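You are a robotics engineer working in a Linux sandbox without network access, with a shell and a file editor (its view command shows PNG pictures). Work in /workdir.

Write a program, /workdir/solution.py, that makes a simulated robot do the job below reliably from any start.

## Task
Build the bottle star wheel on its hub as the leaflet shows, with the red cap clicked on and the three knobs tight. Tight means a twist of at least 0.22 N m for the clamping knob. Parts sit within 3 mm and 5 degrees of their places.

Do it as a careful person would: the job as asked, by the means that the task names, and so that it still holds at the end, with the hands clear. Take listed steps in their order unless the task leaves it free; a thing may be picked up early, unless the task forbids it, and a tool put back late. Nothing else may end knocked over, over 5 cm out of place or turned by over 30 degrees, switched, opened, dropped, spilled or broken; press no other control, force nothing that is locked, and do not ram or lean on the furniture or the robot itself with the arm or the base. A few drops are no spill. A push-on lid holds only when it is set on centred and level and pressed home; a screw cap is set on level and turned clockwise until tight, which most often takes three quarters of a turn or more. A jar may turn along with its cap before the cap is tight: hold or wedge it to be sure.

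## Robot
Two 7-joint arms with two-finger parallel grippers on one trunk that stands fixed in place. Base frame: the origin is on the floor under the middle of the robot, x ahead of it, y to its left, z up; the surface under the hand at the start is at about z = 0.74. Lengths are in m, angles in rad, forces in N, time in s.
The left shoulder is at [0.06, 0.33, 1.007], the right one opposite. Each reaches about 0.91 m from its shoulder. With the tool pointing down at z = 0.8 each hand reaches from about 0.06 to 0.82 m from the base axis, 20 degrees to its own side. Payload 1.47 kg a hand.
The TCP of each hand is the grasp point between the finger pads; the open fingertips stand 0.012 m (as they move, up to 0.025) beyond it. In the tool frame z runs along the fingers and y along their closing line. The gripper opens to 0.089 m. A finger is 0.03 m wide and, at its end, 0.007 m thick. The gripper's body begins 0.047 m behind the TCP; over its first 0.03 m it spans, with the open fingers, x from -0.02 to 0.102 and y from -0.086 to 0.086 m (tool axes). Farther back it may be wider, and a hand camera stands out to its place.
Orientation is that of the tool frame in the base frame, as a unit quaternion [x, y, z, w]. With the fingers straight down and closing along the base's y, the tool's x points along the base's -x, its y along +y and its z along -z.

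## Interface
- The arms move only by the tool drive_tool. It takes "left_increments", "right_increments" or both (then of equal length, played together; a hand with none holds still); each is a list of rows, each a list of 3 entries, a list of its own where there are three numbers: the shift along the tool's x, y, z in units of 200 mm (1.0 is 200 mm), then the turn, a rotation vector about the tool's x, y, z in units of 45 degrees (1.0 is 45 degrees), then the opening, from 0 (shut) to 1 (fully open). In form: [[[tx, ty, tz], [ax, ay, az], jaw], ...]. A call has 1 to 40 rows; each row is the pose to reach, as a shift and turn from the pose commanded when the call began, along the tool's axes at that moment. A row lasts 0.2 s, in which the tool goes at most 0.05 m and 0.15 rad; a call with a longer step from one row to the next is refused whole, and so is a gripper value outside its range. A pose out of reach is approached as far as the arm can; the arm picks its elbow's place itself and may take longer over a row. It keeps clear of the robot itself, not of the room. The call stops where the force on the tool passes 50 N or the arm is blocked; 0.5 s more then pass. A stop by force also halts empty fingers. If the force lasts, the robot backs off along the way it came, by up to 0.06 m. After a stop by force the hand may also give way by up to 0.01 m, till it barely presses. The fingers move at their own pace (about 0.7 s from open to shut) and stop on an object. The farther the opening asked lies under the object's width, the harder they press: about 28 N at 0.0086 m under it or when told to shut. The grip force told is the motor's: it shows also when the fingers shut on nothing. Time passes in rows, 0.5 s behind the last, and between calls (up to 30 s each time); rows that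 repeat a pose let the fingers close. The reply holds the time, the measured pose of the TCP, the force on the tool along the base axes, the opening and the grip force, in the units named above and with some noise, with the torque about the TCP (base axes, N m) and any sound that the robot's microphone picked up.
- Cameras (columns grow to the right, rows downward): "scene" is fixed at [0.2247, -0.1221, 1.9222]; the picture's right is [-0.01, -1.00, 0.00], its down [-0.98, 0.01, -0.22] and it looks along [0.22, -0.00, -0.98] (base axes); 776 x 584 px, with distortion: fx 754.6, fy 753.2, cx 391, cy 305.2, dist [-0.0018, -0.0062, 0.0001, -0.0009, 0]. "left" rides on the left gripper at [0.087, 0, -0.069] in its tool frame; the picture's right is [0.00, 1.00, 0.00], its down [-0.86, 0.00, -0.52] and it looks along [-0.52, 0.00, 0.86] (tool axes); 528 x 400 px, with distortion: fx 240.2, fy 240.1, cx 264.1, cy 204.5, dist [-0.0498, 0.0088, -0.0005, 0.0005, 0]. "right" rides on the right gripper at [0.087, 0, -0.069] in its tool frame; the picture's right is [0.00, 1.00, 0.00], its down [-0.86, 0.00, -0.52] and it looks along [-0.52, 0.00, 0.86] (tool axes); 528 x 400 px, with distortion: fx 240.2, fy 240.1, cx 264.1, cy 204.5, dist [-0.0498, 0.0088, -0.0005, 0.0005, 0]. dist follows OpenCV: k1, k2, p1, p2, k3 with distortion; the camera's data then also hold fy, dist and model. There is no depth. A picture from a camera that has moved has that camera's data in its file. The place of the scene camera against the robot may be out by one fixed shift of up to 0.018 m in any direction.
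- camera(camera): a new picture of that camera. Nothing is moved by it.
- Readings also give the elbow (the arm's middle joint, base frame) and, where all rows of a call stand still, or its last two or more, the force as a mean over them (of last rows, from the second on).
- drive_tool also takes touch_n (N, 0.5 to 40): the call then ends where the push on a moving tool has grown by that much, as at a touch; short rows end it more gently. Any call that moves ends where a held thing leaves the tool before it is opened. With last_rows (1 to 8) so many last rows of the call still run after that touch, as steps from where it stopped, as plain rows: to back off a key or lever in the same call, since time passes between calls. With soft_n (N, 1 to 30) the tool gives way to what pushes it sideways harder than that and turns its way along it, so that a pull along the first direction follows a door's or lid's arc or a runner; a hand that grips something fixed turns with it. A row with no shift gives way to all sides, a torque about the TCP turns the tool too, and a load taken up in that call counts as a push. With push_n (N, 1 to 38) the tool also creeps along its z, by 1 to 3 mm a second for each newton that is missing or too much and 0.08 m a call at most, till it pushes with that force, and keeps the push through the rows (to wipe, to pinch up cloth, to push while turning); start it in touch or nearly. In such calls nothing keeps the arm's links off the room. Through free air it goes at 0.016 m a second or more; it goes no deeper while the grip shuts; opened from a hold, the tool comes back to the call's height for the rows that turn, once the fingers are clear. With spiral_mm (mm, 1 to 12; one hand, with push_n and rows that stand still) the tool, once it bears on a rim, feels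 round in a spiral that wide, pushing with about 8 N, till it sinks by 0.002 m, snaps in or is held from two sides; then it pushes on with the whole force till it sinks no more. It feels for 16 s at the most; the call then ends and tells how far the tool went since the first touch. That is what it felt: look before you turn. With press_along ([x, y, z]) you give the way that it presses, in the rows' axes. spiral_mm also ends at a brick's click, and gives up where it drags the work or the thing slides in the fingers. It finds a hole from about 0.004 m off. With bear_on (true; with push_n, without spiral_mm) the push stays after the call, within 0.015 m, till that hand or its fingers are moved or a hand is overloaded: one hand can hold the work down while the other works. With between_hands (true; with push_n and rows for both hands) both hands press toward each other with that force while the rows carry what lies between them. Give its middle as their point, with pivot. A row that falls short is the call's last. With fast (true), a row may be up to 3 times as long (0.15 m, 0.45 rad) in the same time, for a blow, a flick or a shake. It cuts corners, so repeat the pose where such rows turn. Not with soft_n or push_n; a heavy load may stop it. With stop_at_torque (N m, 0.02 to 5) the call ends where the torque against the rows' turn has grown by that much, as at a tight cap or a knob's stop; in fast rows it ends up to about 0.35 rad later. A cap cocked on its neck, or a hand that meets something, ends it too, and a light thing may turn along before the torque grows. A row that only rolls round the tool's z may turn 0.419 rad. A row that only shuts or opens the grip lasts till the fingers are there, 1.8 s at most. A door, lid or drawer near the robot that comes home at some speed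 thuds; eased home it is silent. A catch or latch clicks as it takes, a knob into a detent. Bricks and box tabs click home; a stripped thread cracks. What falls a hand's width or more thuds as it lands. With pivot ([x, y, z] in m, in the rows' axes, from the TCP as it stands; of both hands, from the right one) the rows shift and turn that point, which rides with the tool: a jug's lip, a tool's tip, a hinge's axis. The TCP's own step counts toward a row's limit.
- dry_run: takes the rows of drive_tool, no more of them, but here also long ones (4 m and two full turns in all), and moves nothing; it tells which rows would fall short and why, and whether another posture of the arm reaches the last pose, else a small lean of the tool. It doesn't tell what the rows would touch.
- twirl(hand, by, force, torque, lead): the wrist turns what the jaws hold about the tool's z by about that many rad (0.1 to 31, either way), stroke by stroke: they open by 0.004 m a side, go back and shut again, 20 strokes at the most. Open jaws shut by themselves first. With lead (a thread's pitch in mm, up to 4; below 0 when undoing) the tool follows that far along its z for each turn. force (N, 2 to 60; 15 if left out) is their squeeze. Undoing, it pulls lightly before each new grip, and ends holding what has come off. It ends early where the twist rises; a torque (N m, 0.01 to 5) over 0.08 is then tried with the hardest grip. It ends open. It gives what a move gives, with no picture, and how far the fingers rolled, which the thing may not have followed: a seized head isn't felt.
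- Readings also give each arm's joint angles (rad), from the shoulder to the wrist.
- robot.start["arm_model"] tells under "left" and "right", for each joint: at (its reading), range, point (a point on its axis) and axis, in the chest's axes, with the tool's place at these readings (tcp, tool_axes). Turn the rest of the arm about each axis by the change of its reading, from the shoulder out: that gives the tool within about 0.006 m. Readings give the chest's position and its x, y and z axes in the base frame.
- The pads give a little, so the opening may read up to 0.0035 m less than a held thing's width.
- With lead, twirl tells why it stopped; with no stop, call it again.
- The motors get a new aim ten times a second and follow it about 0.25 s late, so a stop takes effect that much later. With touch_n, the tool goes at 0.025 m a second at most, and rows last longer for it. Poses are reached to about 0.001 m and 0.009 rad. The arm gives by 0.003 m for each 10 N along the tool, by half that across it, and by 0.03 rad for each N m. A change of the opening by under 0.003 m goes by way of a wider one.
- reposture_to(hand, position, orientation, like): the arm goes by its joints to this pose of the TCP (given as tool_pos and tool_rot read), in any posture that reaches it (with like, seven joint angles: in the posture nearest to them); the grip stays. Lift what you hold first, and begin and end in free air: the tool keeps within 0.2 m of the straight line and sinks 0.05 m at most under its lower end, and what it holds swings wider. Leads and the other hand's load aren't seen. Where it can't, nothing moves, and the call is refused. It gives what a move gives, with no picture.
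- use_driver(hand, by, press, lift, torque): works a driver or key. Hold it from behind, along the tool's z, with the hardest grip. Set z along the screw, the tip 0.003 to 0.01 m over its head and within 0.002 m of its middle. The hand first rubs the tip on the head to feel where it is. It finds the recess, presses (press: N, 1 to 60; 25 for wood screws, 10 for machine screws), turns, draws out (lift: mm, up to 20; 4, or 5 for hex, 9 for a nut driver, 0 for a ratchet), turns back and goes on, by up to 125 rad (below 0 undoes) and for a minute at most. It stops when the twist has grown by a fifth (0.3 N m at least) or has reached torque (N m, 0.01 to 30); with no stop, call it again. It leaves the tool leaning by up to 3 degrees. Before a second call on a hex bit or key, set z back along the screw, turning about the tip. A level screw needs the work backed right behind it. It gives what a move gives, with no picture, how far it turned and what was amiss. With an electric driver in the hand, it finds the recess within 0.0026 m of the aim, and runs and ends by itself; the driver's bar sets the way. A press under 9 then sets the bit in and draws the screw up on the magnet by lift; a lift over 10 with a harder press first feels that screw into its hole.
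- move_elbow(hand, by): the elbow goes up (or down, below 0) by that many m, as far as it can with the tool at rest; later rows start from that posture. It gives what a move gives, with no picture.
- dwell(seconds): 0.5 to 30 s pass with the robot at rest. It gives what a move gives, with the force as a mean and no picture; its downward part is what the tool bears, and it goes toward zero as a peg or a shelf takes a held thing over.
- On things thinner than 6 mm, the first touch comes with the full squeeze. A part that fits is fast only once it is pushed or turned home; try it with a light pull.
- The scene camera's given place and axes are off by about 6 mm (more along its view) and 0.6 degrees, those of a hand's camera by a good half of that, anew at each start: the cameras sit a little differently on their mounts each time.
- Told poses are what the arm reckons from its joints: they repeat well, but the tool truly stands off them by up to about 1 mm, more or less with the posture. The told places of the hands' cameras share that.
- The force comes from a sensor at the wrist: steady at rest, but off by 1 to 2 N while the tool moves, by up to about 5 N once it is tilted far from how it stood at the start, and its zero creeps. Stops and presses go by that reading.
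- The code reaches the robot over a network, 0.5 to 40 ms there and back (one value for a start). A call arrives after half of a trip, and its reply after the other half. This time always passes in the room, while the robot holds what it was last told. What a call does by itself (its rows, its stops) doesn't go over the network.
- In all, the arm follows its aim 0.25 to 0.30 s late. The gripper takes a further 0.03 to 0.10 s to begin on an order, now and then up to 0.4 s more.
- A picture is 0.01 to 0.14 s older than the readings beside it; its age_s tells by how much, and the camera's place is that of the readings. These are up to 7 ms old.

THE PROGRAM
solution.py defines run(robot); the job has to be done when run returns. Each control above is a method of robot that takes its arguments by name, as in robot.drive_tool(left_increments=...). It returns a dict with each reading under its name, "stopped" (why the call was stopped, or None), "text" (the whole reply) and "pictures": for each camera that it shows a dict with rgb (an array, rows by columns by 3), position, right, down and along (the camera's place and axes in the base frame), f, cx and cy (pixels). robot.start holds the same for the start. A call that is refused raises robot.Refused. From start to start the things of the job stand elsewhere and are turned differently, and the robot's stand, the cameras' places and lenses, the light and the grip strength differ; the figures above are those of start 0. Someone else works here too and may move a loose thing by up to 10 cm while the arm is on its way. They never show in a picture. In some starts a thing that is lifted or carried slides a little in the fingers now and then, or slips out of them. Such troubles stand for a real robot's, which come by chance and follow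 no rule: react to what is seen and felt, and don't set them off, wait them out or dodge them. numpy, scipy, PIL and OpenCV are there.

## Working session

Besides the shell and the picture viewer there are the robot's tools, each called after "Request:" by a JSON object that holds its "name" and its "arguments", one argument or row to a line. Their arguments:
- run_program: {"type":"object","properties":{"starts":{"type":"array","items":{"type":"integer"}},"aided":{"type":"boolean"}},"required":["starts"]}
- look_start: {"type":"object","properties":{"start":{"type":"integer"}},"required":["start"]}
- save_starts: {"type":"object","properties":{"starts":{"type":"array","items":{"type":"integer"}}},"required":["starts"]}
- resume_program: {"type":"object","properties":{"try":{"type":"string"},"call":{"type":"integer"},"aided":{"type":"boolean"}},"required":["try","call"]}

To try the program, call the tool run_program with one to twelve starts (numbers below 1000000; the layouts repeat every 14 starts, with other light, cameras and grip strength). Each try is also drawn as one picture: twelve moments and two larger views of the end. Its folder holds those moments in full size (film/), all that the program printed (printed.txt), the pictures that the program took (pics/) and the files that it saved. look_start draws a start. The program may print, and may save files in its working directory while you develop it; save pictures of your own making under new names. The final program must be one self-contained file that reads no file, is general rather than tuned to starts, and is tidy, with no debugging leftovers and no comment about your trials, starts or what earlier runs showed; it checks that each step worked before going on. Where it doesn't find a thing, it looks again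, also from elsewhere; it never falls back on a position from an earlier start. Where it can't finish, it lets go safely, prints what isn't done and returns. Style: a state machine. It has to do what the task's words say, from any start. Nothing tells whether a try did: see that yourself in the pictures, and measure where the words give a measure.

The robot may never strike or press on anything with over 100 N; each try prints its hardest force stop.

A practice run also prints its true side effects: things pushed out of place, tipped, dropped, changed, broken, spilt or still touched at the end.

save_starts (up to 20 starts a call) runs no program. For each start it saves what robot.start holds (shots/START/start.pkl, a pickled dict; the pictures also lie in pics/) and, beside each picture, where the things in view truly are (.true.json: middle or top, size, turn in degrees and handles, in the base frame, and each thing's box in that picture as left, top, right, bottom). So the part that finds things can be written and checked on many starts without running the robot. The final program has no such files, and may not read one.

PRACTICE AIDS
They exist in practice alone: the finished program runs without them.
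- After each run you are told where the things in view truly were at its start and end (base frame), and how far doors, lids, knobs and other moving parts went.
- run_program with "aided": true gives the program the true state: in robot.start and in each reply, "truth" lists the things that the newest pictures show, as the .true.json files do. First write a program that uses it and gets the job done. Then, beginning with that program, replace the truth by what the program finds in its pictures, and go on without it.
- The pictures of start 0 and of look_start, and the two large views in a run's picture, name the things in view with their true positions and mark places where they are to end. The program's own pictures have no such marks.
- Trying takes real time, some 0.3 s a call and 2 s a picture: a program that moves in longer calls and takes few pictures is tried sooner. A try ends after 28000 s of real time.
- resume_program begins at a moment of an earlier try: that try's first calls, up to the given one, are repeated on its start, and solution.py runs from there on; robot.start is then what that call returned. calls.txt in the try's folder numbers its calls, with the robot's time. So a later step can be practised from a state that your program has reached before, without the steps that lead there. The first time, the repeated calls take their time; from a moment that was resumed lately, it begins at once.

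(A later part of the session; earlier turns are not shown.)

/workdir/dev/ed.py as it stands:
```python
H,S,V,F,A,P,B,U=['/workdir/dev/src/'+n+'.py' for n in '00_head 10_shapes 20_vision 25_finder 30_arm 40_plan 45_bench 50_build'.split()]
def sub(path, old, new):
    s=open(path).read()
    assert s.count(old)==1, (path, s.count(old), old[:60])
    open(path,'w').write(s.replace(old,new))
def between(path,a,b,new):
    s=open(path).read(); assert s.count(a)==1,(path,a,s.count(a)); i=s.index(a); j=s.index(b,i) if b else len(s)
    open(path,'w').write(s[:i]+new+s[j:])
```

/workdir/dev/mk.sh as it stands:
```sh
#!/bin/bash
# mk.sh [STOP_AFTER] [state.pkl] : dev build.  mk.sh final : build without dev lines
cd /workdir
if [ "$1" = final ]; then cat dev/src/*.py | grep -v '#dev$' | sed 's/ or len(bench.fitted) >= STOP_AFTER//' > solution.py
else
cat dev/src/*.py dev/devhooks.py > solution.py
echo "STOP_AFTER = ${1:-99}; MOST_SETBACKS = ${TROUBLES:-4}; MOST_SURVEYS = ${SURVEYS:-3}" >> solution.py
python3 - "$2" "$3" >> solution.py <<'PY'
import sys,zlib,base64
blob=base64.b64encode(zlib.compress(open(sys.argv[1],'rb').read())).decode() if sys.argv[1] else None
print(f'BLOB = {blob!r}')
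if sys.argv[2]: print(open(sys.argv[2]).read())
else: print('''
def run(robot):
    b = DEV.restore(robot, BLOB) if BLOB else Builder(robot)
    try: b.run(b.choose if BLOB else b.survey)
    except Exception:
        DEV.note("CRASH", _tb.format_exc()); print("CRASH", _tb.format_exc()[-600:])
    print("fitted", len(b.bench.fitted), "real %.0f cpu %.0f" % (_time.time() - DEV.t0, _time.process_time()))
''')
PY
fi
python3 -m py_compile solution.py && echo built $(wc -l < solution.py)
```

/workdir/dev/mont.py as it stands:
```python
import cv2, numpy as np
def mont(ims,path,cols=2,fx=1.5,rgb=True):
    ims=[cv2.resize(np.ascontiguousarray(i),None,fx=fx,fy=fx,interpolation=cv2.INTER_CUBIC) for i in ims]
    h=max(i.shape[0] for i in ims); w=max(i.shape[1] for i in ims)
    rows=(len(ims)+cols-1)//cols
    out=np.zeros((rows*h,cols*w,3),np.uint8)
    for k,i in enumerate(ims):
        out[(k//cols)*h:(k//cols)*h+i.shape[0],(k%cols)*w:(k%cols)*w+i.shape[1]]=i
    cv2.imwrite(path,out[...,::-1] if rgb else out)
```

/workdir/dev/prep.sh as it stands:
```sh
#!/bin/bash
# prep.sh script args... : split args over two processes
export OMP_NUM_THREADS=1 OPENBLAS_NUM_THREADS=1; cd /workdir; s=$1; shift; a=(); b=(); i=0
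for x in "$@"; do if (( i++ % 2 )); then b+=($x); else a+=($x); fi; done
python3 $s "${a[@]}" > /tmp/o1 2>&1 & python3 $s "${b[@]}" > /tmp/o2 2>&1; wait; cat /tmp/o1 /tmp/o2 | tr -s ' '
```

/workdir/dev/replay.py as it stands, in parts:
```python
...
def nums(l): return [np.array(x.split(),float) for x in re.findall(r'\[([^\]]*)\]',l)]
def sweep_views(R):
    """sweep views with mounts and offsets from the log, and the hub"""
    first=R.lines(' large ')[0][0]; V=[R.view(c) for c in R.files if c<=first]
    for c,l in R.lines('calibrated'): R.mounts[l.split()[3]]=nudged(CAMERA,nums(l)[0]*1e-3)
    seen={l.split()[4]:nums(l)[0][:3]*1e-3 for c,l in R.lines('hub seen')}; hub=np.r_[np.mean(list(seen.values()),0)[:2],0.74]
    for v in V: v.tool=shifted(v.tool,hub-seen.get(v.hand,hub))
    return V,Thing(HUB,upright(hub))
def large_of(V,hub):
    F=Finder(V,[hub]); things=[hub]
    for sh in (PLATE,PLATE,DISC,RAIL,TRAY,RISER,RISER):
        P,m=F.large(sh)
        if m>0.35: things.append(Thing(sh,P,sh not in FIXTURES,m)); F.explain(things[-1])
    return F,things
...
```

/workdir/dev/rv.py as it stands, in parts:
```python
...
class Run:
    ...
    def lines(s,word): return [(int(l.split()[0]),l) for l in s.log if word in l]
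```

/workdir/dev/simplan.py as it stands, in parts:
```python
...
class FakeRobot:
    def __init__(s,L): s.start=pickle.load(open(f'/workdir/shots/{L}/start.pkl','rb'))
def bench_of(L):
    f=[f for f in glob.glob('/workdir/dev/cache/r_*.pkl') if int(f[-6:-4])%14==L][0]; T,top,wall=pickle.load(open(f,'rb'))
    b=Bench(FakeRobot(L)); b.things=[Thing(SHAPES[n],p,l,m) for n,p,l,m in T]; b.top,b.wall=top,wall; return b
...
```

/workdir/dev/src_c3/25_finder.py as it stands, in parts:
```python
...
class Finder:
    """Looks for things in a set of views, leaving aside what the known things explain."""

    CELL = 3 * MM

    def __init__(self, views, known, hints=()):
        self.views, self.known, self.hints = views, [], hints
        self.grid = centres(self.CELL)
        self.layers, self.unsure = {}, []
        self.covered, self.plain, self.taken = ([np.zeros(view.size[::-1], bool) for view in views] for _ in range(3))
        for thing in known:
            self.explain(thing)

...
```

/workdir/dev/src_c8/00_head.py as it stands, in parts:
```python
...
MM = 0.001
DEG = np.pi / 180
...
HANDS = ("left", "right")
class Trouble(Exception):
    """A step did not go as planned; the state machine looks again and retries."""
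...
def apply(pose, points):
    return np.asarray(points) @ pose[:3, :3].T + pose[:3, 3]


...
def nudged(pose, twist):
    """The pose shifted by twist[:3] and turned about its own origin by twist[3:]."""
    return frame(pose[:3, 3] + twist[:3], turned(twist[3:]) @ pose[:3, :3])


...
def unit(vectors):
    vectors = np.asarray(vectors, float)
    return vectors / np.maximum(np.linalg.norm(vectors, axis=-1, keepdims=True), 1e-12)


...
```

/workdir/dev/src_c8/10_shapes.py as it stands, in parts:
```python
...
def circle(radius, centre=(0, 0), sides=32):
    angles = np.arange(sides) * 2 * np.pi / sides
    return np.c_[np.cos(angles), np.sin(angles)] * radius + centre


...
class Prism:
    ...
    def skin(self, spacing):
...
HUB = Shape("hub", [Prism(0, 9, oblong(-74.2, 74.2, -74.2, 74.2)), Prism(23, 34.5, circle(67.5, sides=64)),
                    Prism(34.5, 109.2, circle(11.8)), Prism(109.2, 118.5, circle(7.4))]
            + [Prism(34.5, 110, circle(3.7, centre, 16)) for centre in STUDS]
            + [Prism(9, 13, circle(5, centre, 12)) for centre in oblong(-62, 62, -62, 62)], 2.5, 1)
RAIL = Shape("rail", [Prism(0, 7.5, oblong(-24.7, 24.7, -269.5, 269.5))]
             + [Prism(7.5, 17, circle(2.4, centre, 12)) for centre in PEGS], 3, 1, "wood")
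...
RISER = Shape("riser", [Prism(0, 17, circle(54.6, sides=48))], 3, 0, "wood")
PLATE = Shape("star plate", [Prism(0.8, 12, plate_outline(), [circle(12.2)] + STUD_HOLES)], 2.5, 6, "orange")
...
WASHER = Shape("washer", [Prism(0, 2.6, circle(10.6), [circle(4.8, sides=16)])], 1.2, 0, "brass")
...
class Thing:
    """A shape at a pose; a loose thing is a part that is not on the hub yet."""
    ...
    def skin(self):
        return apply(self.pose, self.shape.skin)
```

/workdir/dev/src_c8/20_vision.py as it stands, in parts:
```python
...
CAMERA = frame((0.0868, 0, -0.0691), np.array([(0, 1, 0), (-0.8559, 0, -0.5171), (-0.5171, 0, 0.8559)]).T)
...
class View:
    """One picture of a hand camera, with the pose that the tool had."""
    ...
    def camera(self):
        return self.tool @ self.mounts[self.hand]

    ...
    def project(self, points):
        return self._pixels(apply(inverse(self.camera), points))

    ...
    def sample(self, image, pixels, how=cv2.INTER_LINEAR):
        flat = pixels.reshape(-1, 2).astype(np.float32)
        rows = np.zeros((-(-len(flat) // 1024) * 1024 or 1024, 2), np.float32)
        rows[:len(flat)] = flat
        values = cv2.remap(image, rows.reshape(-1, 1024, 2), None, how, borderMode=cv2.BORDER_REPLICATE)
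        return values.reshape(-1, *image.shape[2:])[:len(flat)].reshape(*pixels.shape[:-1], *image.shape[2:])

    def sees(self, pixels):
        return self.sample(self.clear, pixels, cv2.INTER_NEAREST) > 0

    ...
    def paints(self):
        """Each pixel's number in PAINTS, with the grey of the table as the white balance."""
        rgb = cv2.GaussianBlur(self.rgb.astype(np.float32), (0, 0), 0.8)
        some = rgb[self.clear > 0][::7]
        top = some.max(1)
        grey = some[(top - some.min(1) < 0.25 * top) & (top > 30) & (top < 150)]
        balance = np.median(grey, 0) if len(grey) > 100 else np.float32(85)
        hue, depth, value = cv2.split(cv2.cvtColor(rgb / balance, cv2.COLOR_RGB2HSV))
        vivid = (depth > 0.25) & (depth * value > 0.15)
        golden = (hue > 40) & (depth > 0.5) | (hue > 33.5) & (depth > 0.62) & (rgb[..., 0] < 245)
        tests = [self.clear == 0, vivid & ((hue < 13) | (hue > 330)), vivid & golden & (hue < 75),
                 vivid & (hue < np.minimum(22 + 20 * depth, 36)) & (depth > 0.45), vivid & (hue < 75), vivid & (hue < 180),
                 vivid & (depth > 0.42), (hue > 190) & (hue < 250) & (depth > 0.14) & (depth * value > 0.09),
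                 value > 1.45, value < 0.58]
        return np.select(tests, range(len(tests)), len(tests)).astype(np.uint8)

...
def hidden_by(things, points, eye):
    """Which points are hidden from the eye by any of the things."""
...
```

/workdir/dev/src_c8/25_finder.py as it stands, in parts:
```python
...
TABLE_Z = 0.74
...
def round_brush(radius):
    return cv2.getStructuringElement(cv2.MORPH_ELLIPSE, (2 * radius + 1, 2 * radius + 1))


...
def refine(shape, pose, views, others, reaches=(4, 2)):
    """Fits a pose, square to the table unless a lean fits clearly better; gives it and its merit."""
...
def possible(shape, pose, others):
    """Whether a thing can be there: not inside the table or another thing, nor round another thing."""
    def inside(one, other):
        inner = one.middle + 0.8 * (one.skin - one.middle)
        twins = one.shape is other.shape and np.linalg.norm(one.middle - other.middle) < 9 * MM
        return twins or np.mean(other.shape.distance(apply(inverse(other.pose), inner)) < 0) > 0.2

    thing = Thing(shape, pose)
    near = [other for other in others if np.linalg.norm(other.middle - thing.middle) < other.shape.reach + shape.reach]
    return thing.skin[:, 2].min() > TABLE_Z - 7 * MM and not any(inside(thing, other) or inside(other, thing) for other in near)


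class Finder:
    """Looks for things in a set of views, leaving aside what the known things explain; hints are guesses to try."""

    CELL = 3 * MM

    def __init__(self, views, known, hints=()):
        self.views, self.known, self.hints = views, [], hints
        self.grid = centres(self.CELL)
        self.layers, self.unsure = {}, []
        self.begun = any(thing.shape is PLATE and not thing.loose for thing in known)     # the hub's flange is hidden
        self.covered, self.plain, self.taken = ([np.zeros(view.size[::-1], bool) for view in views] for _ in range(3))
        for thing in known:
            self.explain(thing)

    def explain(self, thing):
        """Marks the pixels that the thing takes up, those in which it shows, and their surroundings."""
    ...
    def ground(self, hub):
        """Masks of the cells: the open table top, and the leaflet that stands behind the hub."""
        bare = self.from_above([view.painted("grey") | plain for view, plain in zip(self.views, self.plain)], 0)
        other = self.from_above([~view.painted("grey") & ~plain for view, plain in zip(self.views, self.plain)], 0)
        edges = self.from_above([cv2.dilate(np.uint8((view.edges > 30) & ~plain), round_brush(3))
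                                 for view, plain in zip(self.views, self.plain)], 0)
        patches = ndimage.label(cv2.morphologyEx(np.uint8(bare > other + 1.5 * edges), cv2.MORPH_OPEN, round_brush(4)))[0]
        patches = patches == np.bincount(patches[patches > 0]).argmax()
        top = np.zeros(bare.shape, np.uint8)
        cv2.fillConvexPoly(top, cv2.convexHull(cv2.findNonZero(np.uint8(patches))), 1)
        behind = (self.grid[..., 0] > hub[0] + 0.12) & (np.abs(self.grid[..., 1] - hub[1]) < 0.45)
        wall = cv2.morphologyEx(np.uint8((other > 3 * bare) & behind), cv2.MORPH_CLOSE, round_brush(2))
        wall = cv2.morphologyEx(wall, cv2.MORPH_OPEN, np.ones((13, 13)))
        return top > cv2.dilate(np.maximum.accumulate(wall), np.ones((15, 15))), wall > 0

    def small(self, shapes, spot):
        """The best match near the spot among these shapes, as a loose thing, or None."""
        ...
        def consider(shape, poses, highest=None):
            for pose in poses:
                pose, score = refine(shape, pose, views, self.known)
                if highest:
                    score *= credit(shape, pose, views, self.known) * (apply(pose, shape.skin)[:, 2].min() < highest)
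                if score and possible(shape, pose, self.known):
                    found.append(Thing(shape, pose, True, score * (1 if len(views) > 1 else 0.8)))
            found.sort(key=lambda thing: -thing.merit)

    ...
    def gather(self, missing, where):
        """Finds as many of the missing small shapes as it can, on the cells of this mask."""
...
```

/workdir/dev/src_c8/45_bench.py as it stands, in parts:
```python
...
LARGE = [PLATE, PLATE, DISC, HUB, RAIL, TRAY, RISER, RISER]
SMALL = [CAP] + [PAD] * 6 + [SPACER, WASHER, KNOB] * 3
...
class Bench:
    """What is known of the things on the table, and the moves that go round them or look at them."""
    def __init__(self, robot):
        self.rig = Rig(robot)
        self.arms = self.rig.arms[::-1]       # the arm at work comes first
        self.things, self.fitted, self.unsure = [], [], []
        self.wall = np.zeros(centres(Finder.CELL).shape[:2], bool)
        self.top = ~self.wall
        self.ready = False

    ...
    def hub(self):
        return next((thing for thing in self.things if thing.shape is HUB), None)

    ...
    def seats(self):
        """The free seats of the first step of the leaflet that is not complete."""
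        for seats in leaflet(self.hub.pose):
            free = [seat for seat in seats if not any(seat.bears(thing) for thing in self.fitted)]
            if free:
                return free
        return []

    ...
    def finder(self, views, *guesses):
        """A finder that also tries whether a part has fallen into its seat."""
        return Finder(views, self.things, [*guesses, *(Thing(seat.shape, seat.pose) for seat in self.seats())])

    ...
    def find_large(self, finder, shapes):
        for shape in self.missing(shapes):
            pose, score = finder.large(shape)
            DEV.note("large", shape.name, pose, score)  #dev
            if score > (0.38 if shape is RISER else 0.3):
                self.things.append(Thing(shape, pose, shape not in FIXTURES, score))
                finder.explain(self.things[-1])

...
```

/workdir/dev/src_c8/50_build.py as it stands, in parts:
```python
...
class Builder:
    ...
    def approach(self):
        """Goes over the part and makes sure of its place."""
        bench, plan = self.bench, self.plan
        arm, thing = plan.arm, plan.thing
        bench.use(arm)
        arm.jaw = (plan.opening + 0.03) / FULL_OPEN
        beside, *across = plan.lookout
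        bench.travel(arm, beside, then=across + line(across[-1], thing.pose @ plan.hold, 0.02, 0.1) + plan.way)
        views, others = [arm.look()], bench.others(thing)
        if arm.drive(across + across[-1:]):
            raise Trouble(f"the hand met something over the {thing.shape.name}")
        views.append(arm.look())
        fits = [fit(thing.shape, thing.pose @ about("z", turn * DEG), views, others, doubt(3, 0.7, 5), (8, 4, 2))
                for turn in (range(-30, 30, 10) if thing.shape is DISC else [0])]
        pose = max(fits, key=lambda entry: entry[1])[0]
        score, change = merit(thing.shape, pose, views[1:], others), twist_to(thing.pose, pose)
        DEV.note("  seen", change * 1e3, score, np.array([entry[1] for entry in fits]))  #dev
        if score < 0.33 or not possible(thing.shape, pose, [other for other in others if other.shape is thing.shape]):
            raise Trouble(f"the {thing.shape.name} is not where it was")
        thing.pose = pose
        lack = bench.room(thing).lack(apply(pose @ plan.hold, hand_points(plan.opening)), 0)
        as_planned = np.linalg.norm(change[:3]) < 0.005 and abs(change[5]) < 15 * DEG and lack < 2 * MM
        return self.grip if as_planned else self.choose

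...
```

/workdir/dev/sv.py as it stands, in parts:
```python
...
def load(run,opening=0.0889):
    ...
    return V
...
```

View /workdir/view/paints.png

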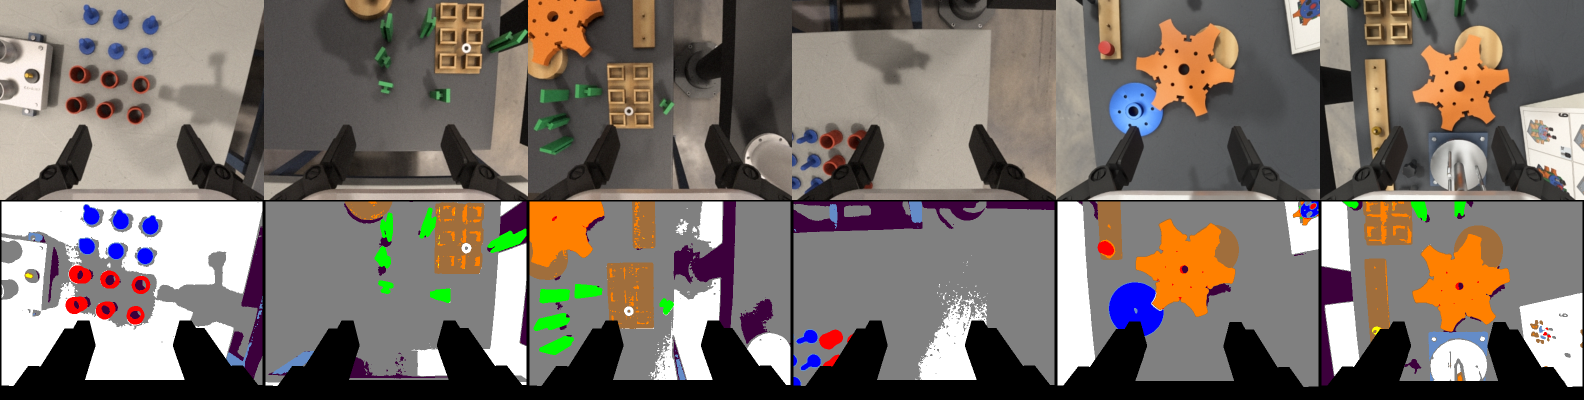

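```bash
cd /workdir && cat dev/t_all.py dev/replay.py dev/ld.py | cut -c1-220; grep -E 'calibrated|hub seen' runs/027_start90/log.txt
```

```text
# replay first sweeps; compare with the cached layout
_n=__name__; __name__='x'; exec(open('/workdir/dev/simplan.py').read())
for name in sys.argv[1:]:
    R=Run(name); V,hub=sweep_views(R); t0=time.time(); F,things=large_of(V,hub); top,wall=F.ground(hub.middle)
    got=F.gather(SMALL,cv2.dilate(np.uint8(top),round_brush(4))>0); truth=[t for t in bench_of(R.start%14).things if t.shape in SMALL]
    bad=[g for g in got if not any(x.shape is g.shape and np.linalg.norm(x.middle-g.middle)<0.012 for x in truth)]
    print(name,'L',R.start%14,len(got),'%.0fs'%(time.time()-t0),'min merit %.2f'%min(g.merit for g in got),'BAD',[(g.shape.name,(g.middle*1e3).round(),round(g.merit,2)) for g in bad],flush=True)
# offline replay of the survey's finder on a run's sweep pictures
exec(open('/workdir/dev/rv.py').read())
import resource,re
def rss(): return resource.getrusage(resource.RUSAGE_SELF).ru_maxrss//1024
def nums(l): return [np.array(x.split(),float) for x in re.findall(r'\[([^\]]*)\]',l)]
def sweep_views(R):
    """sweep views with mounts and offsets from the log, and the hub"""
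    first=R.lines(' large ')[0][0]; V=[R.view(c) for c in R.files if c<=first]
    for c,l in R.lines('calibrated'): R.mounts[l.split()[3]]=nudged(CAMERA,nums(l)[0]*1e-3)
    seen={l.split()[4]:nums(l)[0][:3]*1e-3 for c,l in R.lines('hub seen')}; hub=np.r_[np.mean(list(seen.values()),0)[:2],0.74]
    for v in V: v.tool=shifted(v.tool,hub-seen.get(v.hand,hub))
    return V,Thing(HUB,upright(hub))
def large_of(V,hub):
    F=Finder(V,[hub]); things=[hub]
    for sh in (PLATE,PLATE,DISC,RAIL,TRAY,RISER,RISER):
        P,m=F.large(sh)
        if m>0.35: things.append(Thing(sh,P,sh not in FIXTURES,m)); F.explain(things[-1])
    return F,things
if __name__=='__main__':
  for name in sys.argv[1:]:
    R=Run(name); V,hub=sweep_views(R); t0=time.time(); F,things=large_of(V,hub)
    top,wall=F.ground(hub.middle)
    things+=F.gather(SMALL,cv2.dilate(np.uint8(top),round_brush(4))>0)
    print(name,rss(),'%.0fs'%(time.time()-t0),' '.join('%s:%.2f'%(t.shape.name[:3],t.merit) for t in things),flush=True)
    pickle.dump(([(t.shape.name,t.pose,t.loose,t.merit) for t in things],top,wall),open(f'/workdir/dev/cache/r_{name}.pkl','wb'))
import glob,pickle,sys,time,json
for _f in sorted(glob.glob("/workdir/dev/src/*.py"))+["/workdir/dev/devhooks.py"]: exec(compile(open(_f).read(),_f,'exec'))
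sys.path.insert(0,'/workdir/dev')
from mont import mont
np.set_printoptions(precision=2,suppress=True,linewidth=180)
def overlay(view,items,zoom=4,half=60,others=(),centre=None,flip=False):
    c=view.project(apply(items[0][1],items[0][0].middle)) if centre is None else np.array(centre)
    x0,y0=np.round(c-half).astype(int)
    im=cv2.warpAffine(view.rgb,np.array([[zoom,0,-x0*zoom],[0,zoom,-y0*zoom]],float),(int(2*half*zoom),int(2*half*zoom)),flags=cv2.INTER_CUBIC)
    for sh,T in items:
        o=Outline(sh,T,view,others,2); r,w=o.match(T,1.5)
        for p,ww in zip(o.pixels,w):
            cv2.circle(im,tuple(np.round((p-[x0,y0])*zoom).astype(int)),1,(0,255,255) if ww>0.4 else (255,0,255),-1)
    return im[::-1,::-1] if flip else im
def show(T): return np.r_[T[:3,3]*1000,np.degrees([heading(T),lean(T)])]
def shots(run):
    out=[]
    for s in pickle.load(open(glob.glob(f'/workdir/runs/{run}*/shots.pkl')[0],'rb')):
        C=s['tool']@CAMERA
        v=View(dict(right=C[:3,0],down=C[:3,1],along=C[:3,2],position=C[:3,3],f=s['focal'][0],fy=s['focal'][1],cx=s['centre'][0],cy=s['centre'][1],dist=s['lens'],rgb=s['rgb']),s['hand'],s['opening'],{s['hand']:s['mount']
        v.tag=s['tag']; out.append(v)
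    return out
def rectify(v,x0,x1,y0,y1,z,mmpx=0.5,grid=0.01):
    xs=np.arange(x1,x0,-mmpx*MM); ys=np.arange(y1,y0,-mmpx*MM)
    P=np.stack(np.broadcast_arrays(xs[:,None],ys[None,:],z),-1); px=v.project(P).astype(np.float32)
    im=cv2.remap(v.rgb,px,None,cv2.INTER_CUBIC)
    if grid:
        for x in np.arange(np.ceil(x0/grid),x1/grid)*grid:
            for y in np.arange(np.ceil(y0/grid),y1/grid)*grid:
                big=abs(x/0.05-round(x/0.05))<1e-6 and abs(y/0.05-round(y/0.05))<1e-6
                cv2.circle(im,(int(round((y1-y)/mmpx/MM)),int(round((x1-x)/mmpx/MM))),2 if big else 0,(0,255,255) if big else (0,0,255),-1)
    return im
215 286 calibrated right 5 0.797 [ 4.92 2.04 -4.34 -2.09 0.46 -6.97]
222 299 hub seen right 3 [ 578.6 -199.7 738.6 0.2 0.3] [0.64 0.51 0.49 0.49]
237 328 calibrated left 6 0.768 [ 3.02 -1.76 -4.08 0.23 1.69 4.43]
243 347 hub seen left 3 [ 580.1 -199.4 740.7 -0. 0.1] [0.57 0.44 0.44 0.46]
```

```bash
cd /workdir && cat > /tmp/e3.py <<'EOF'
exec(open('/workdir/dev/ed.py').read())
sub(V,'''        some = rgb[self.clear > 0][::7]
        top = some.max(1)
        grey = some[(top - some.min(1) < 0.25 * top) & (top > 30) & (top < 150)]
        balance = np.median(grey, 0) if len(grey) > 100 else np.float32(85)
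''','''        some, balance = rgb[self.clear > 0][::7], np.float32(85)
        for tint in (0.42, 0.2):
            low, high = np.min(some / balance, 1), np.max(some / balance, 1)
            grey = some[(high - low < tint * high) & (high > 0.35) & (high < 1.8)]
            balance = np.median(grey, 0) if len(grey) > 100 else balance
''')
sub(F,'''    return thing.skin[:, 2].min() > TABLE_Z - 7 * MM and not any(inside(thing, other) or inside(other, thing) for other in near)''',
'''    sunken = thing.skin[:, 2].min() < TABLE_Z - max(7 * MM, 0.2 * shape.radius)
    return not sunken and not any(inside(thing, other) or inside(other, thing) for other in near)''')
sub(F,'''        wall = cv2.morphologyEx(wall, cv2.MORPH_OPEN, np.ones((13, 13)))
''','''        wall = cv2.morphologyEx(wall, cv2.MORPH_OPEN, np.ones((13, 13)))
        for outline in cv2.findContours(wall, cv2.RETR_EXTERNAL, cv2.CHAIN_APPROX_SIMPLE)[0]:
            cv2.fillConvexPoly(wall, cv2.convexHull(outline), 1)
''')
sub(F,'''    """Looks for things in a set of views, leaving aside what the known things explain; hints are guesses to try."""''',
'''    """Looks for things in a set of views, leaving aside what the known things explain.

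    Hints are guesses to try; letdowns are places where a close look did not bear out a find.
    """''')
sub(F,'''    def __init__(self, views, known, hints=()):
        self.views, self.known, self.hints = views, [], hints''','''    def __init__(self, views, known, hints=(), letdowns=()):
        self.views, self.known, self.hints, self.letdowns = views, [], hints, letdowns''')
sub(F,'''                pose, score = refine(shape, pose, views, self.known)
                if highest:''','''                pose, score = refine(shape, pose, views, self.known)
                score *= 0.85 ** sum(np.linalg.norm(place - apply(pose, shape.middle)) < 0.025 for place in self.letdowns)
                if highest:''')
sub(B,'''        self.things, self.fitted, self.unsure = [], [], []''','''        self.things, self.fitted, self.unsure, self.letdowns = [], [], [], []''')
sub(B,'''        return Finder(views, self.things, [*guesses, *(Thing(seat.shape, seat.pose) for seat in self.seats())])''',
'''        return Finder(views, self.things, [*guesses, *(Thing(seat.shape, seat.pose) for seat in self.seats())], self.letdowns)''')
sub(U,'''            raise Trouble(f"the {thing.shape.name} is not where it was")''','''            bench.letdowns.append(thing.middle)
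            raise Trouble(f"the {thing.shape.name} is not where it was")''')
EOF
python3 /tmp/e3.py && dev/mk.sh && cat > dev/t_first.py <<'EOF'
# first (uncalibrated) stage and full find, with an extra cast / mount error: name[:r,g,b[:seed]]
_n=__name__; __name__='x'; exec(open('/workdir/dev/simplan.py').read())
_view=Run.view
for arg in sys.argv[1:]:
    name,*rest=arg.split(':'); gain=np.array(rest[0].split(','),float) if rest and rest[0] else np.ones(3)
    def view(s,call,opening=0.0889):
        f=s.files[call]; p=json.load(open(f[:-4]+'.json')); p['rgb']=np.uint8(np.clip(cv2.imread(f)[...,::-1]*gain,0,255))
        v=View(p,f[:-4].split('_')[-1],s.meta[call][0] if call in s.meta else opening,s.mounts,s.meta[call][1:4] if call in s.meta else 0); v.call=call; return v
    Run.view=view
    R=Run(name); t0=time.time(); first=R.lines(' large ')[0][0]; V=[R.view(c) for c in R.files if c<=first]
    truth=bench_of(R.start%14).things
    if len(rest)>1:
        rng=np.random.default_rng(int(rest[1]))
        for c,l in R.lines('calibrated'): R.mounts[l.split()[3]]=nudged(nudged(CAMERA,nums(l)[0]*1e-3),np.r_[unit(rng.normal(size=3))*9*MM,unit(rng.normal(size=3))*0.9*DEG])
    b=Bench(FakeRobot(R.start%14)); F=Finder(V,[]); b.find_large(F,LARGE)
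    ok=lambda g,d: any(x.shape is g.shape and np.linalg.norm(x.middle-g.middle)<d for x in truth)
    s1=' '.join('%s%.2f%s'%(t.shape.name[:2],t.merit,'' if ok(t,0.025) else '!!') for t in b.things if t.shape in (PLATE,HUB))
    if len(rest)>1: print(arg,'L',R.start%14,s1,flush=True); continue
    R.mounts.update({h:CAMERA for h in HANDS}); V,hub=sweep_views(R); F,things=large_of(V,hub); top,wall=F.ground(hub.middle)
    got=F.gather(SMALL,cv2.dilate(np.uint8(top),round_brush(4))>0)
    print(arg,'L',R.start%14,s1,'| large',len(things),'small',len(got),'top',top.sum(),'wall',wall.sum(),'%.0fs'%(time.time()-t0),'min %.2f'%min(g.merit for g in got),
          'BAD',[(g.shape.name,(g.middle*1e3).round().tolist(),round(float(g.merit),2)) for g in got+things if not ok(g,0.012) and g.shape is not RISER],flush=True)
EOF
dev/prep.sh dev/t_first.py 027_start86 027_start87 027_start89 027_start90 027_start91 027_start92 027_start94 025_start70 025_start71 025_start74 025_start79 025_start81 025_start82 025_start83
```

```text
built 2378
027_start86 L 2 st0.71 st0.72 hu0.43 | large 7 small 16 top 83100 wall 8188 61s min 0.53 BAD []
027_start89 L 5 st0.65 st0.72 hu0.50 | large 7 small 16 top 78151 wall 6145 55s min 0.47 BAD []
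027_start91 L 7 st0.75 st0.71 hu0.48 | large 7 small 16 top 83050 wall 7947 90s min 0.44 BAD []
027_start94 L 10 st0.74 st0.74 hu0.52 | large 8 small 16 top 82976 wall 7845 64s min 0.50 BAD []
025_start71 L 1 st0.65 st0.66 hu0.58 | large 6 small 16 top 81808 wall 8690 62s min 0.59 BAD []
025_start79 L 9 st0.76 st0.75 hu0.47 | large 7 small 16 top 81100 wall 10557 59s min 0.57 BAD []
025_start82 L 12 st0.62 st0.62 hu0.52 | large 7 small 16 top 72950 wall 4324 68s min 0.42 BAD []
027_start87 L 3 st0.72 st0.55 hu0.51 | large 7 small 16 top 83007 wall 7345 53s min 0.59 BAD []
027_start90 L 6 st0.57 st0.41 hu0.56 | large 8 small 16 top 77614 wall 6732 56s min 0.45 BAD []
027_start92 L 8 st0.77 st0.70 hu0.49 | large 7 small 16 top 78752 wall 4756 54s min 0.54 BAD []
025_start70 L 0 st0.50 st0.65 hu0.56 | large 7 small 16 top 83601 wall 7037 59s min 0.48 BAD [('pad', [337.0, 140.0, 755.0], 0.48)]
025_start74 L 4 st0.67 st0.71 hu0.47 | large 7 small 16 top 83568 wall 7456 61s min 0.49 BAD []
025_start81 L 11 st0.82 st0.63 hu0.39 | large 8 small 16 top 86210 wall 10509 68s min 0.55 BAD []
025_start83 L 13 st0.66 st0.76 hu0.56 | large 7 small 16 top 78895 wall 5570 59s min 0.45 BAD []
```

```bash
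cd /workdir; dev/prep.sh dev/t_first.py $(for n in 027_start86 027_start87 027_start90 027_start92 027_start94 025_start70 025_start81 025_start82 025_start83 025_start71; do for s in 1 2 3; do echo $n::$s; done; done) | sed 's/_start//' | paste - - - | cut -c1-170
```

```text
02786::1 L 2 st0.64 st0.56 hu0.37	02786::3 L 2 st0.61 st0.72 hu0.36	02787::2 L 3 st0.65 st0.45 hu0.43
02790::1 L 6 st0.47 st0.34 hu0.50	02790::3 L 6 st0.58 st0.31 hu0.55	02792::2 L 8 st0.70 st0.55 hu0.39
02794::1 L 10 st0.57 st0.61 hu0.41	02794::3 L 10 st0.58 st0.74 hu0.44	02570::2 L 0 st0.62 st0.47 hu0.44
02581::1 L 11 st0.59 st0.62 hu0.42	02581::3 L 11 st0.63 st0.67 hu0.44	02582::2 L 12 st0.51 st0.49 hu0.38
02583::1 L 13 st0.41 st0.39 hu0.41	02583::3 L 13 st0.52 st0.58 hu0.51	02571::2 L 1 st0.53 st0.47 hu0.41
02786::2 L 2 st0.71 st0.54 hu0.36	02787::1 L 3 st0.51 st0.44 hu0.41	02787::3 L 3 st0.57 st0.61 hu0.48
02790::2 L 6 st0.49 st0.41 hu0.48	02792::1 L 8 st0.57 st0.57 hu0.37	02792::3 L 8 st0.63 st0.68 hu0.40
02794::2 L 10 st0.59 st0.69 hu0.34	02570::1 L 0 st0.51 st0.47 hu0.44	02570::3 L 0 st0.53 st0.62 hu0.50
02581::2 L 11 st0.73 st0.60 hu0.44	02582::1 L 12 st0.47 st0.51 hu0.39	02582::3 L 12 st0.53 st0.60 hu0.45
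02583::2 L 13 st0.50 st0.43 hu0.39	02571::1 L 1 st0.45 st0.36 hu0.43	02571::3 L 1 st0.51 st0.61 hu0.52
```

```bash
cd /workdir && dev/prep.sh dev/t_first.py 027_start86:1.25,1,0.87 027_start87:0.85,1,1.15 027_start90:0.68,0.68,0.68 027_start92:1.45,1.45,1.45 025_start70:1.25,1,0.87 025_start81:0.85,1,1.15 025_start82:1.5,1.35,1.2 025_start83:0.6,0.7,0.8 027_start94:1.45,1.45,1.45 027_start89:0.68,0.68,0.68
```

```text
027_start86:1.25,1,0.87 L 2 st0.72 st0.56 hu0.43 | large 7 small 16 top 83091 wall 8188 63s min 0.55 BAD []
027_start90:0.68,0.68,0.68 L 6 st0.56 st0.40 hu0.52 | large 8 small 16 top 77628 wall 6726 74s min 0.43 BAD []
025_start70:1.25,1,0.87 L 0 st0.64 st0.49 hu0.56 | large 7 small 16 top 83581 wall 7037 60s min 0.48 BAD [('pad', [337.0, 140.0, 755.0], 0.48)]
025_start82:1.5,1.35,1.2 L 12 st0.50 st0.41 hu0.54 | large 7 small 16 top 72956 wall 4270 88s min 0.44 BAD [('spacer', [722.0, 101.0, 753.0], 0.44)]
027_start94:1.45,1.45,1.45 L 10 st0.53 st0.68 hu0.53 | large 8 small 16 top 83054 wall 7845 55s min 0.54 BAD []
027_start87:0.85,1,1.15 L 3 st0.73 st0.54 hu0.51 | large 7 small 16 top 83179 wall 7345 54s min 0.59 BAD []
027_start92:1.45,1.45,1.45 L 8 st0.38 st0.44 hu0.50 | large 5 small 16 top 78735 wall 4756 72s min 0.57 BAD []
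025_start81:0.85,1,1.15 L 11 st0.82 st0.63 hu0.40 | large 8 small 16 top 86179 wall 10526 67s min 0.56 BAD []
025_start83:0.6,0.7,0.8 L 13 st0.63 st0.73 hu0.53 | large 7 small 16 top 78826 wall 5570 100s min 0.42 BAD []
027_start89:0.68,0.68,0.68 L 5 st0.63 st0.69 hu0.46 | large 7 small 16 top 78305 wall 6145 135s min 0.40 BAD []
```

```bash
cd /workdir && cat > /tmp/pb.py <<'EOF'
_n=__name__; __name__='x'; exec(open('/workdir/dev/simplan.py').read())
COL=np.array([(0,0,0),(255,0,0),(255,255,0),(255,128,0),(160,110,60),(0,255,0),(0,0,255),(100,140,200),(255,255,255),(60,0,60),(128,128,128)],np.uint8)
vs=[]
for s,h in ((543,'left'),(531,'right'),(514,'right'),(563,'right')):
    st=pickle.load(open(f'/workdir/shots/{s}/start.pkl','rb')); vs.append(View(st['pictures'][h],h,0.0889,{h:CAMERA}))
cv2.imwrite('/workdir/view/paints.png',np.vstack([np.hstack([cv2.resize(v.rgb,(396,300)) for v in vs]),np.hstack([cv2.resize(COL[v.paints],(396,300)) for v in vs])])[...,::-1])
EOF
python3 /tmp/pb.py; grep -n -B3 -A12 -E 'TROUBLE the (knob|pad)' runs/027_start90/log.txt | grep -v TEXT | cut -c1-190 | sed -n 1,60p
```

```text
136-269 432 PLAN right knob [ 567.5 -326.1 741.5 12.7 0. ] -> [ 660. -356. 740. 12.7 0. ] table w 33 droop 0 tool [ 567.5 -330.4 788.4 90. 165. ] tilt 15
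137-269 432 == approach
138-273 438   seen [-1.04 -0.66 -0.37 0.43 -0.8 14.85] 5.88e-05 [0.]
139:273 438 TROUBLE the knob is not where it was 
140-273 438 == recover
141-273 438 == look_again
142-282 452 recheck knob [ 498.4 -356.8 740.2 22.1 0. ] [-0.28 -0.7 0.11] 0.524 0.62
143-282 452 small knob [ 561.6 -390.4 781.1 174.6 180. ] 0.643
144-282 452 == choose
145-282 452 PLAN right star plate [581.4 -10. 752. 133.5 6.7] -> [ 579.4 -199.6 776. 60.1 0. ] seat w 28 droop 55 tool [503.6 67.9 781.5 -46.5 173.3] tilt -1.99
146-282 452 == approach
147-286 463   seen [0.22 0.61 1.01 0.93 2.32 1.65] 0.724 [0.72]
148-286 463 == grip
149-289 467   gripped [503.52 68.74 782.88] F [0.5 0.5 0.9] Tq [-0.05 0.03 0. ] op 28.1 23.3 None
150-289 467 == tip_plate
151-291 472   swivel 3.26 [ 0.4 0.11 0.61 -3.52 0. -1.58] [0.66] op 28.1
--
380-572 951    pushed [ 514.92 -239.96 862.68] F [0.3 0.4 1.6] Tq [-0.05 0.05 0.01] op 7.6 22.5 stopped in row 2 (right hand): it sank and bears again, or is held from two sides; the com
381-573 952   short [ 0.57 -1.8 3.75 -3.82 2. 10.38]
382:574 955 TROUBLE the pad does not go onto its seat 
383-574 955 == recover
384-575 956 == put_back
385-575 956 == set_down
386-577 961   hold [-0.67 0.1 0. 0.89 -8.42 9.02] [0.83]
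387-579 964   landed [541.62 -13.36 827.98] F [0.6 0.5 0.4] Tq [-0.04 0.07 0. ] op 7.6 22.8 stopped in row 5 (right hand): the force on the tool changed by as much as was asked; the 
388-579 964   above table 2.19
389-583 967   set down [-0.89 -1.01 -0.25 2.11 4.75 4.76] 0.759
390-583 967 == choose
391-583 967 PLAN right pad [533.8 -13.7 741.6 -33.1 1. ] -> [ 518.9 -234.6 775.5 -149.9 0. ] seat w 7.5 droop 0 tool [540. -16.2 823.8 56.9 179. ] tilt -0.927
392-583 967 == approach
393-587 971   seen [-1.09 -1.45 -2.45 -2.44 -1.48 8.58] 0.751 [0.69]
394-587 971 == grip
```

View /workdir/view/paints.png

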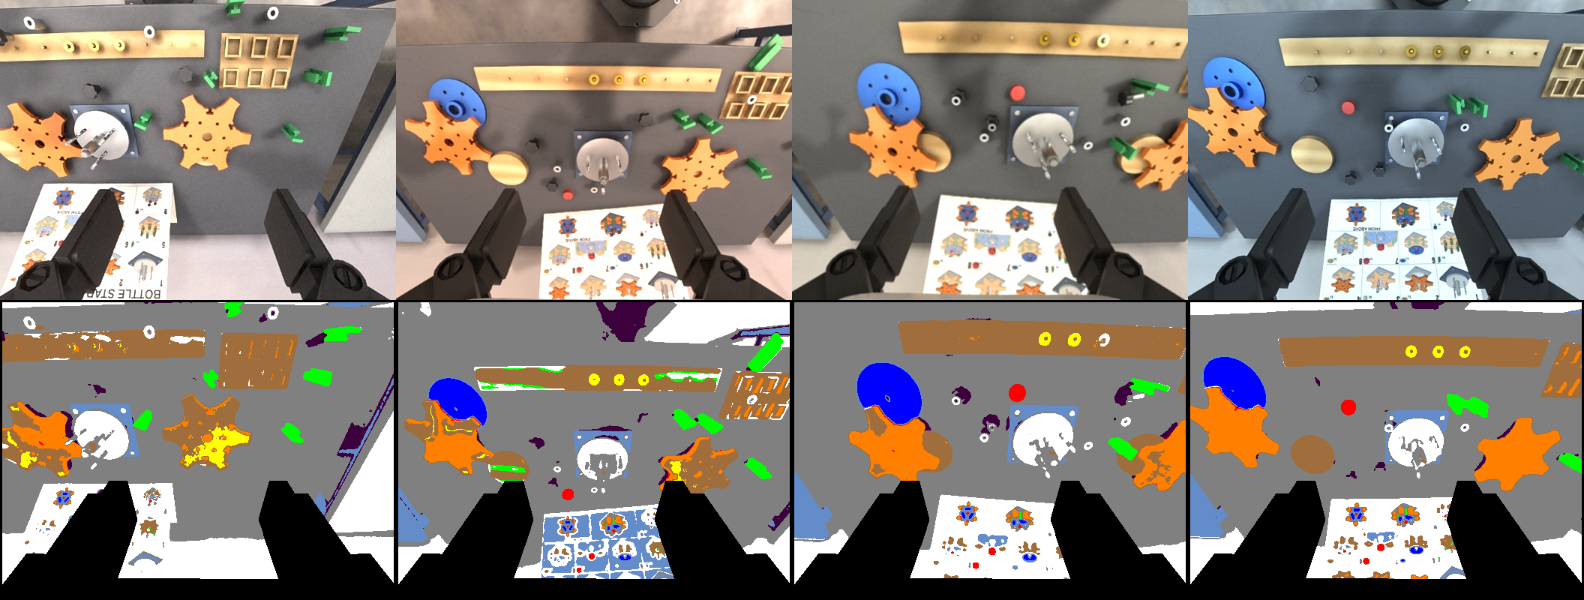

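```bash
cd /workdir && cat > dev/colours.py <<'EOF'
_n=__name__; __name__='x'; exec(open('/workdir/dev/simplan.py').read())
def balance_of(v):
    rgb=cv2.GaussianBlur(v.rgb.astype(np.float32),(0,0),0.8); some,balance=rgb[v.clear>0][::7],np.float32(85)
    for tint in (0.42,0.2):
        low,high=np.min(some/balance,1),np.max(some/balance,1); grey=some[(high-low<tint*high)&(high>0.35)&(high<1.8)]; balance=np.median(grey,0)
    return rgb,balance
B={L:bench_of(L) for L in range(14)}; D=[]
for s in range(500,580):
    st=pickle.load(open(f'/workdir/shots/{s}/start.pkl','rb')); T=B[s%14].things
    for h in HANDS:
        v=View(st['pictures'][h],h,0.0889,{h:CAMERA}); rgb,bal=balance_of(v)
        for t in T:
            if t.shape is PLATE: pts=np.vstack([np.c_[circle(r*MM,sides=24),np.full(24,0.012)] for r in (26,30,52)])
            elif t.shape is RAIL: pts=np.array([(x,y,0.0075) for x in (-0.016,0.016) for y in np.arange(-0.25,0.03,0.01)])
            elif t.shape is WASHER: pts=np.c_[circle(7.5*MM,sides=16),np.full(16,0.0026)]
            else: continue
            p=apply(t.pose,pts); px=v.project(p); ok=v.sees(px)&~hidden_by([o for o in T if o is not t],p,v.camera[:3,3])
            if t.shape is WASHER and ok.all():
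                best=max(((np.median(-(c:=v.sample(rgb,px+d))[:,2]/c[:,1]),tuple(d)) for d in np.mgrid[-5:6,-5:6].reshape(2,-1).T)); px=px+best[1]
            if ok.mean()>0.7: D.append((s,h[0],t.shape.name,bal,v.sample(rgb,px[ok])))
pickle.dump(D,open('/workdir/dev/cache/colours.pkl','wb'))
for n in ('star plate','rail','washer'):
    E=sorted([d for d in D if d[2]==n],key=lambda d:np.median(d[4][:,1]))
    print(n,len(E))
    for q in (0,0.1,0.5,0.75,0.85,0.92,0.96,0.98,0.99,1):
        s,h,_,bal,c=E[int(q*(len(E)-1))]; m=np.median(c,0); r=m/bal
        print('  ',s,h,bal.round(),m.round(),'rel',r.round(2),'R/G %.2f B/G %.2f'%(r[0]/r[1],r[2]/r[1]),'maxR %.0f'%c[:,0].max())
EOF
python3 dev/colours.py
```

```text
star plate 248
   510 r [64. 61. 59.] [172.  92.  37.] rel [2.7  1.52 0.62] R/G 1.78 B/G 0.41 maxR 178
   547 l [79. 79. 79.] [210. 117.  50.] rel [2.66 1.48 0.63] R/G 1.80 B/G 0.43 maxR 229
   575 r [80. 81. 82.] [241. 143.  63.] rel [3.   1.76 0.77] R/G 1.70 B/G 0.44 maxR 244
   528 r [100.  94.  93.] [254. 157.  73.] rel [2.55 1.68 0.79] R/G 1.52 B/G 0.47 maxR 255
   571 l [95. 90. 92.] [254. 165.  93.] rel [2.66 1.83 1.02] R/G 1.46 B/G 0.56 maxR 255
   526 r [100. 100.  97.] [254. 170.  97.] rel [2.53 1.71 1.01] R/G 1.48 B/G 0.59 maxR 255
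   572 l [104. 106. 112.] [255. 177.  82.] rel [2.46 1.66 0.73] R/G 1.48 B/G 0.44 maxR 255
   548 l [110. 104.  98.] [255. 185. 104.] rel [2.31 1.78 1.05] R/G 1.30 B/G 0.59 maxR 255
   569 r [101. 102. 106.] [255. 187.  97.] rel [2.53 1.82 0.91] R/G 1.39 B/G 0.50 maxR 255
   543 l [122. 118. 119.] [254. 212. 124.] rel [2.08 1.8  1.04] R/G 1.16 B/G 0.58 maxR 255
rail 106
   545 l [81. 76. 74.] [135. 107.  67.] rel [1.66 1.41 0.91] R/G 1.18 B/G 0.64 maxR 187
   574 l [89. 73. 66.] [188. 129.  79.] rel [2.11 1.76 1.19] R/G 1.20 B/G 0.68 maxR 252
   520 l [98. 95. 93.] [198. 158. 110.] rel [2.01 1.67 1.18] R/G 1.20 B/G 0.71 maxR 235
   560 r [84. 88. 92.] [203. 174. 127.] rel [2.42 1.98 1.38] R/G 1.22 B/G 0.70 maxR 246
   537 l [93. 91. 97.] [223. 182. 130.] rel [2.41 2.   1.35] R/G 1.21 B/G 0.68 maxR 253
   548 r [92. 92. 91.] [222. 190. 131.] rel [2.42 2.06 1.44] R/G 1.17 B/G 0.70 maxR 236
   528 r [100.  94.  93.] [250. 197. 138.] rel [2.51 2.1  1.48] R/G 1.19 B/G 0.71 maxR 255
   517 r [97. 96. 93.] [245. 205. 136.] rel [2.53 2.13 1.46] R/G 1.19 B/G 0.69 maxR 255
   558 r [118. 112. 111.] [254. 208. 148.] rel [2.14 1.86 1.34] R/G 1.15 B/G 0.72 maxR 255
   531 r [129. 114. 109.] [255. 228. 155.] rel [1.97 2.   1.43] R/G 0.99 B/G 0.72 maxR 255
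washer 467
   538 l [82. 81. 80.] [107.  76.  27.] rel [1.3  0.93 0.34] R/G 1.39 B/G 0.37 maxR 208
   574 r [81. 78. 77.] [142. 104.  38.] rel [1.76 1.33 0.49] R/G 1.32 B/G 0.37 maxR 149
   520 r [106.  98.  94.] [198. 146.  54.] rel [1.87 1.48 0.58] R/G 1.26 B/G 0.39 maxR 208
   530 r [106. 100.  98.] [223. 169.  71.] rel [2.11 1.7  0.72] R/G 1.24 B/G 0.42 maxR 227
   518 l [81. 82. 84.] [221. 180.  72.] rel [2.72 2.2  0.85] R/G 1.24 B/G 0.39 maxR 224
   531 r [129. 114. 109.] [247. 190.  73.] rel [1.91 1.66 0.67] R/G 1.15 B/G 0.41 maxR 251
   543 l [122. 118. 119.] [213. 197. 131.] rel [1.75 1.66 1.1 ] R/G 1.05 B/G 0.66 maxR 254
   543 l [122. 118. 119.] [226. 204. 125.] rel [1.85 1.73 1.05] R/G 1.07 B/G 0.61 maxR 254
   528 l [83. 83. 86.] [244. 209.  96.] rel [2.95 2.54 1.12] R/G 1.16 B/G 0.44 maxR 246
   548 l [110. 104.  98.] [246. 227. 128.] rel [2.23 2.18 1.3 ] R/G 1.02 B/G 0.60 maxR 255
```

```bash
cd /workdir && cat > /tmp/e4.py <<'EOF'
exec(open('/workdir/dev/ed.py').read())
sub(V,'''        hue, depth, value = cv2.split(cv2.cvtColor(rgb / balance, cv2.COLOR_RGB2HSV))
''','''        red, green, blue = cv2.split(rgb / balance)
        warmth = np.where((blue < 0.63 * green) & (green < 1.92), np.float32(1.4), np.float32(0.45))
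        red = np.maximum(red, (green + warmth * (green - blue)) * (rgb[..., 0] > 246))     # a guess where red is burnt out
        hue, depth, value = cv2.split(cv2.cvtColor(cv2.merge([red, green, blue]), cv2.COLOR_RGB2HSV))
''')
sub(V,''' & (depth > 0.62) & (rgb[..., 0] < 245)''',''' & (depth > 0.62)''')
EOF
python3 /tmp/e4.py && dev/mk.sh && python3 /tmp/pb.py; sed -n 352,381p runs/027_start90/log.txt | grep -v TEXT | cut -c1-150
```

```text
built 2381
536 890   gripped [540.92 -14.16 824.88] F [0.5 0.2 0.5] Tq [-0.04 0.09 0. ] op 7.6 23.0 None
536 890 == lift
538 892   hold [-0.4 0.23 0.24 -5.63 -6.82 -2.52] [0.88]
538 892 == align
539 897 == insert
540 897   hold [ 1.56 -0.03 0.59 1.7 20.69 -3.09] [0.83]
540 897   wheel [-0.35 0.65 -0.05 -0.49 3.56 1.63] 0.712
544 904   inserted [ 514.72 -238.66 863.68] F [-0.1 -2.1 6.5] Tq [-0.24 0.05 -0.03] op 7.1 23.0 None
544 904   short [ 0.87 -0.72 4.08 0.17 -3.44 2.5 ]
545 906    pushed [ 514.82 -238.76 863.58] F [-2.8 -1.8 17.4] Tq [-0.1 0.12 -0.03] op 7.6 23.3 None
546 907   short [-0.63 -1.62 3.68 3.63 -5.45 2.47]
548 910   hold [ 0.68 -1.12 0.08 13.4 11.74 -5.23] [0.79]
548 910   wheel [ 0.17 0.3 -0.32 -0.57 3.26 -8.77] 0.712
554 918   inserted [ 514.82 -238.56 863.78] F [ 0.5 -4.1 7.5] Tq [-0.29 0.06 -0.01] op 7.1 23.0 None
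554 918   short [ 0.72 -0.71 4.32 0.39 -1.92 -5.3 ]
555 920    pushed [ 514.82 -238.76 863.68] F [-2.2 -2.4 18.4] Tq [-0.16 0.13 0. ] op 7.1 22.6 None
556 922   short [-0.38 -1.41 3.82 3.86 -3.98 -2.62]
558 924   hold [ 0.76 -0.82 -0.02 10.4 12.68 -1.32] [0.78]
558 924   wheel [ 0.05 0.19 -0.25 -0.36 2.68 -9.38] 0.718
563 932   inserted [ 514.82 -238.66 863.48] F [ 0.4 -4.4 7.3] Tq [-0.28 0.11 0.01] op 7.6 23.2 None
563 932   short [ 0.7 -0.5 3.96 -2.83 0.2 1.1 ]
564 934    pushed [ 514.92 -238.76 863.38] F [-1.4 -2.6 18.1] Tq [-0.11 0.15 0.03] op 7.1 22.9 None
565 935   short [-0.3 -1.2 3.66 0.61 -1.83 1.01]
567 938   hold [ 0.69 -0.78 -0.03 11.65 10.83 6.24] [0.81]
567 938   wheel [ 0.25 0.27 -0.04 -0.17 2.2 -10.55] 0.725
571 942   inserted [ 515.22 -238.36 915.98] F [1. 0.3 2.7] Tq [-0.04 0.02 0. ] op 7.6 22.9 stopped in row 3 (right hand): the force on the tool change
571 942   short [ 0.67 -0.2 56.25 3.89 -0.15 1.93]
572 951    pushed [ 514.92 -239.96 862.68] F [0.3 0.4 1.6] Tq [-0.05 0.05 0.01] op 7.6 22.5 stopped in row 2 (right hand): it sank and bears again, or
573 952   short [ 0.57 -1.8 3.75 -3.82 2. 10.38]
```

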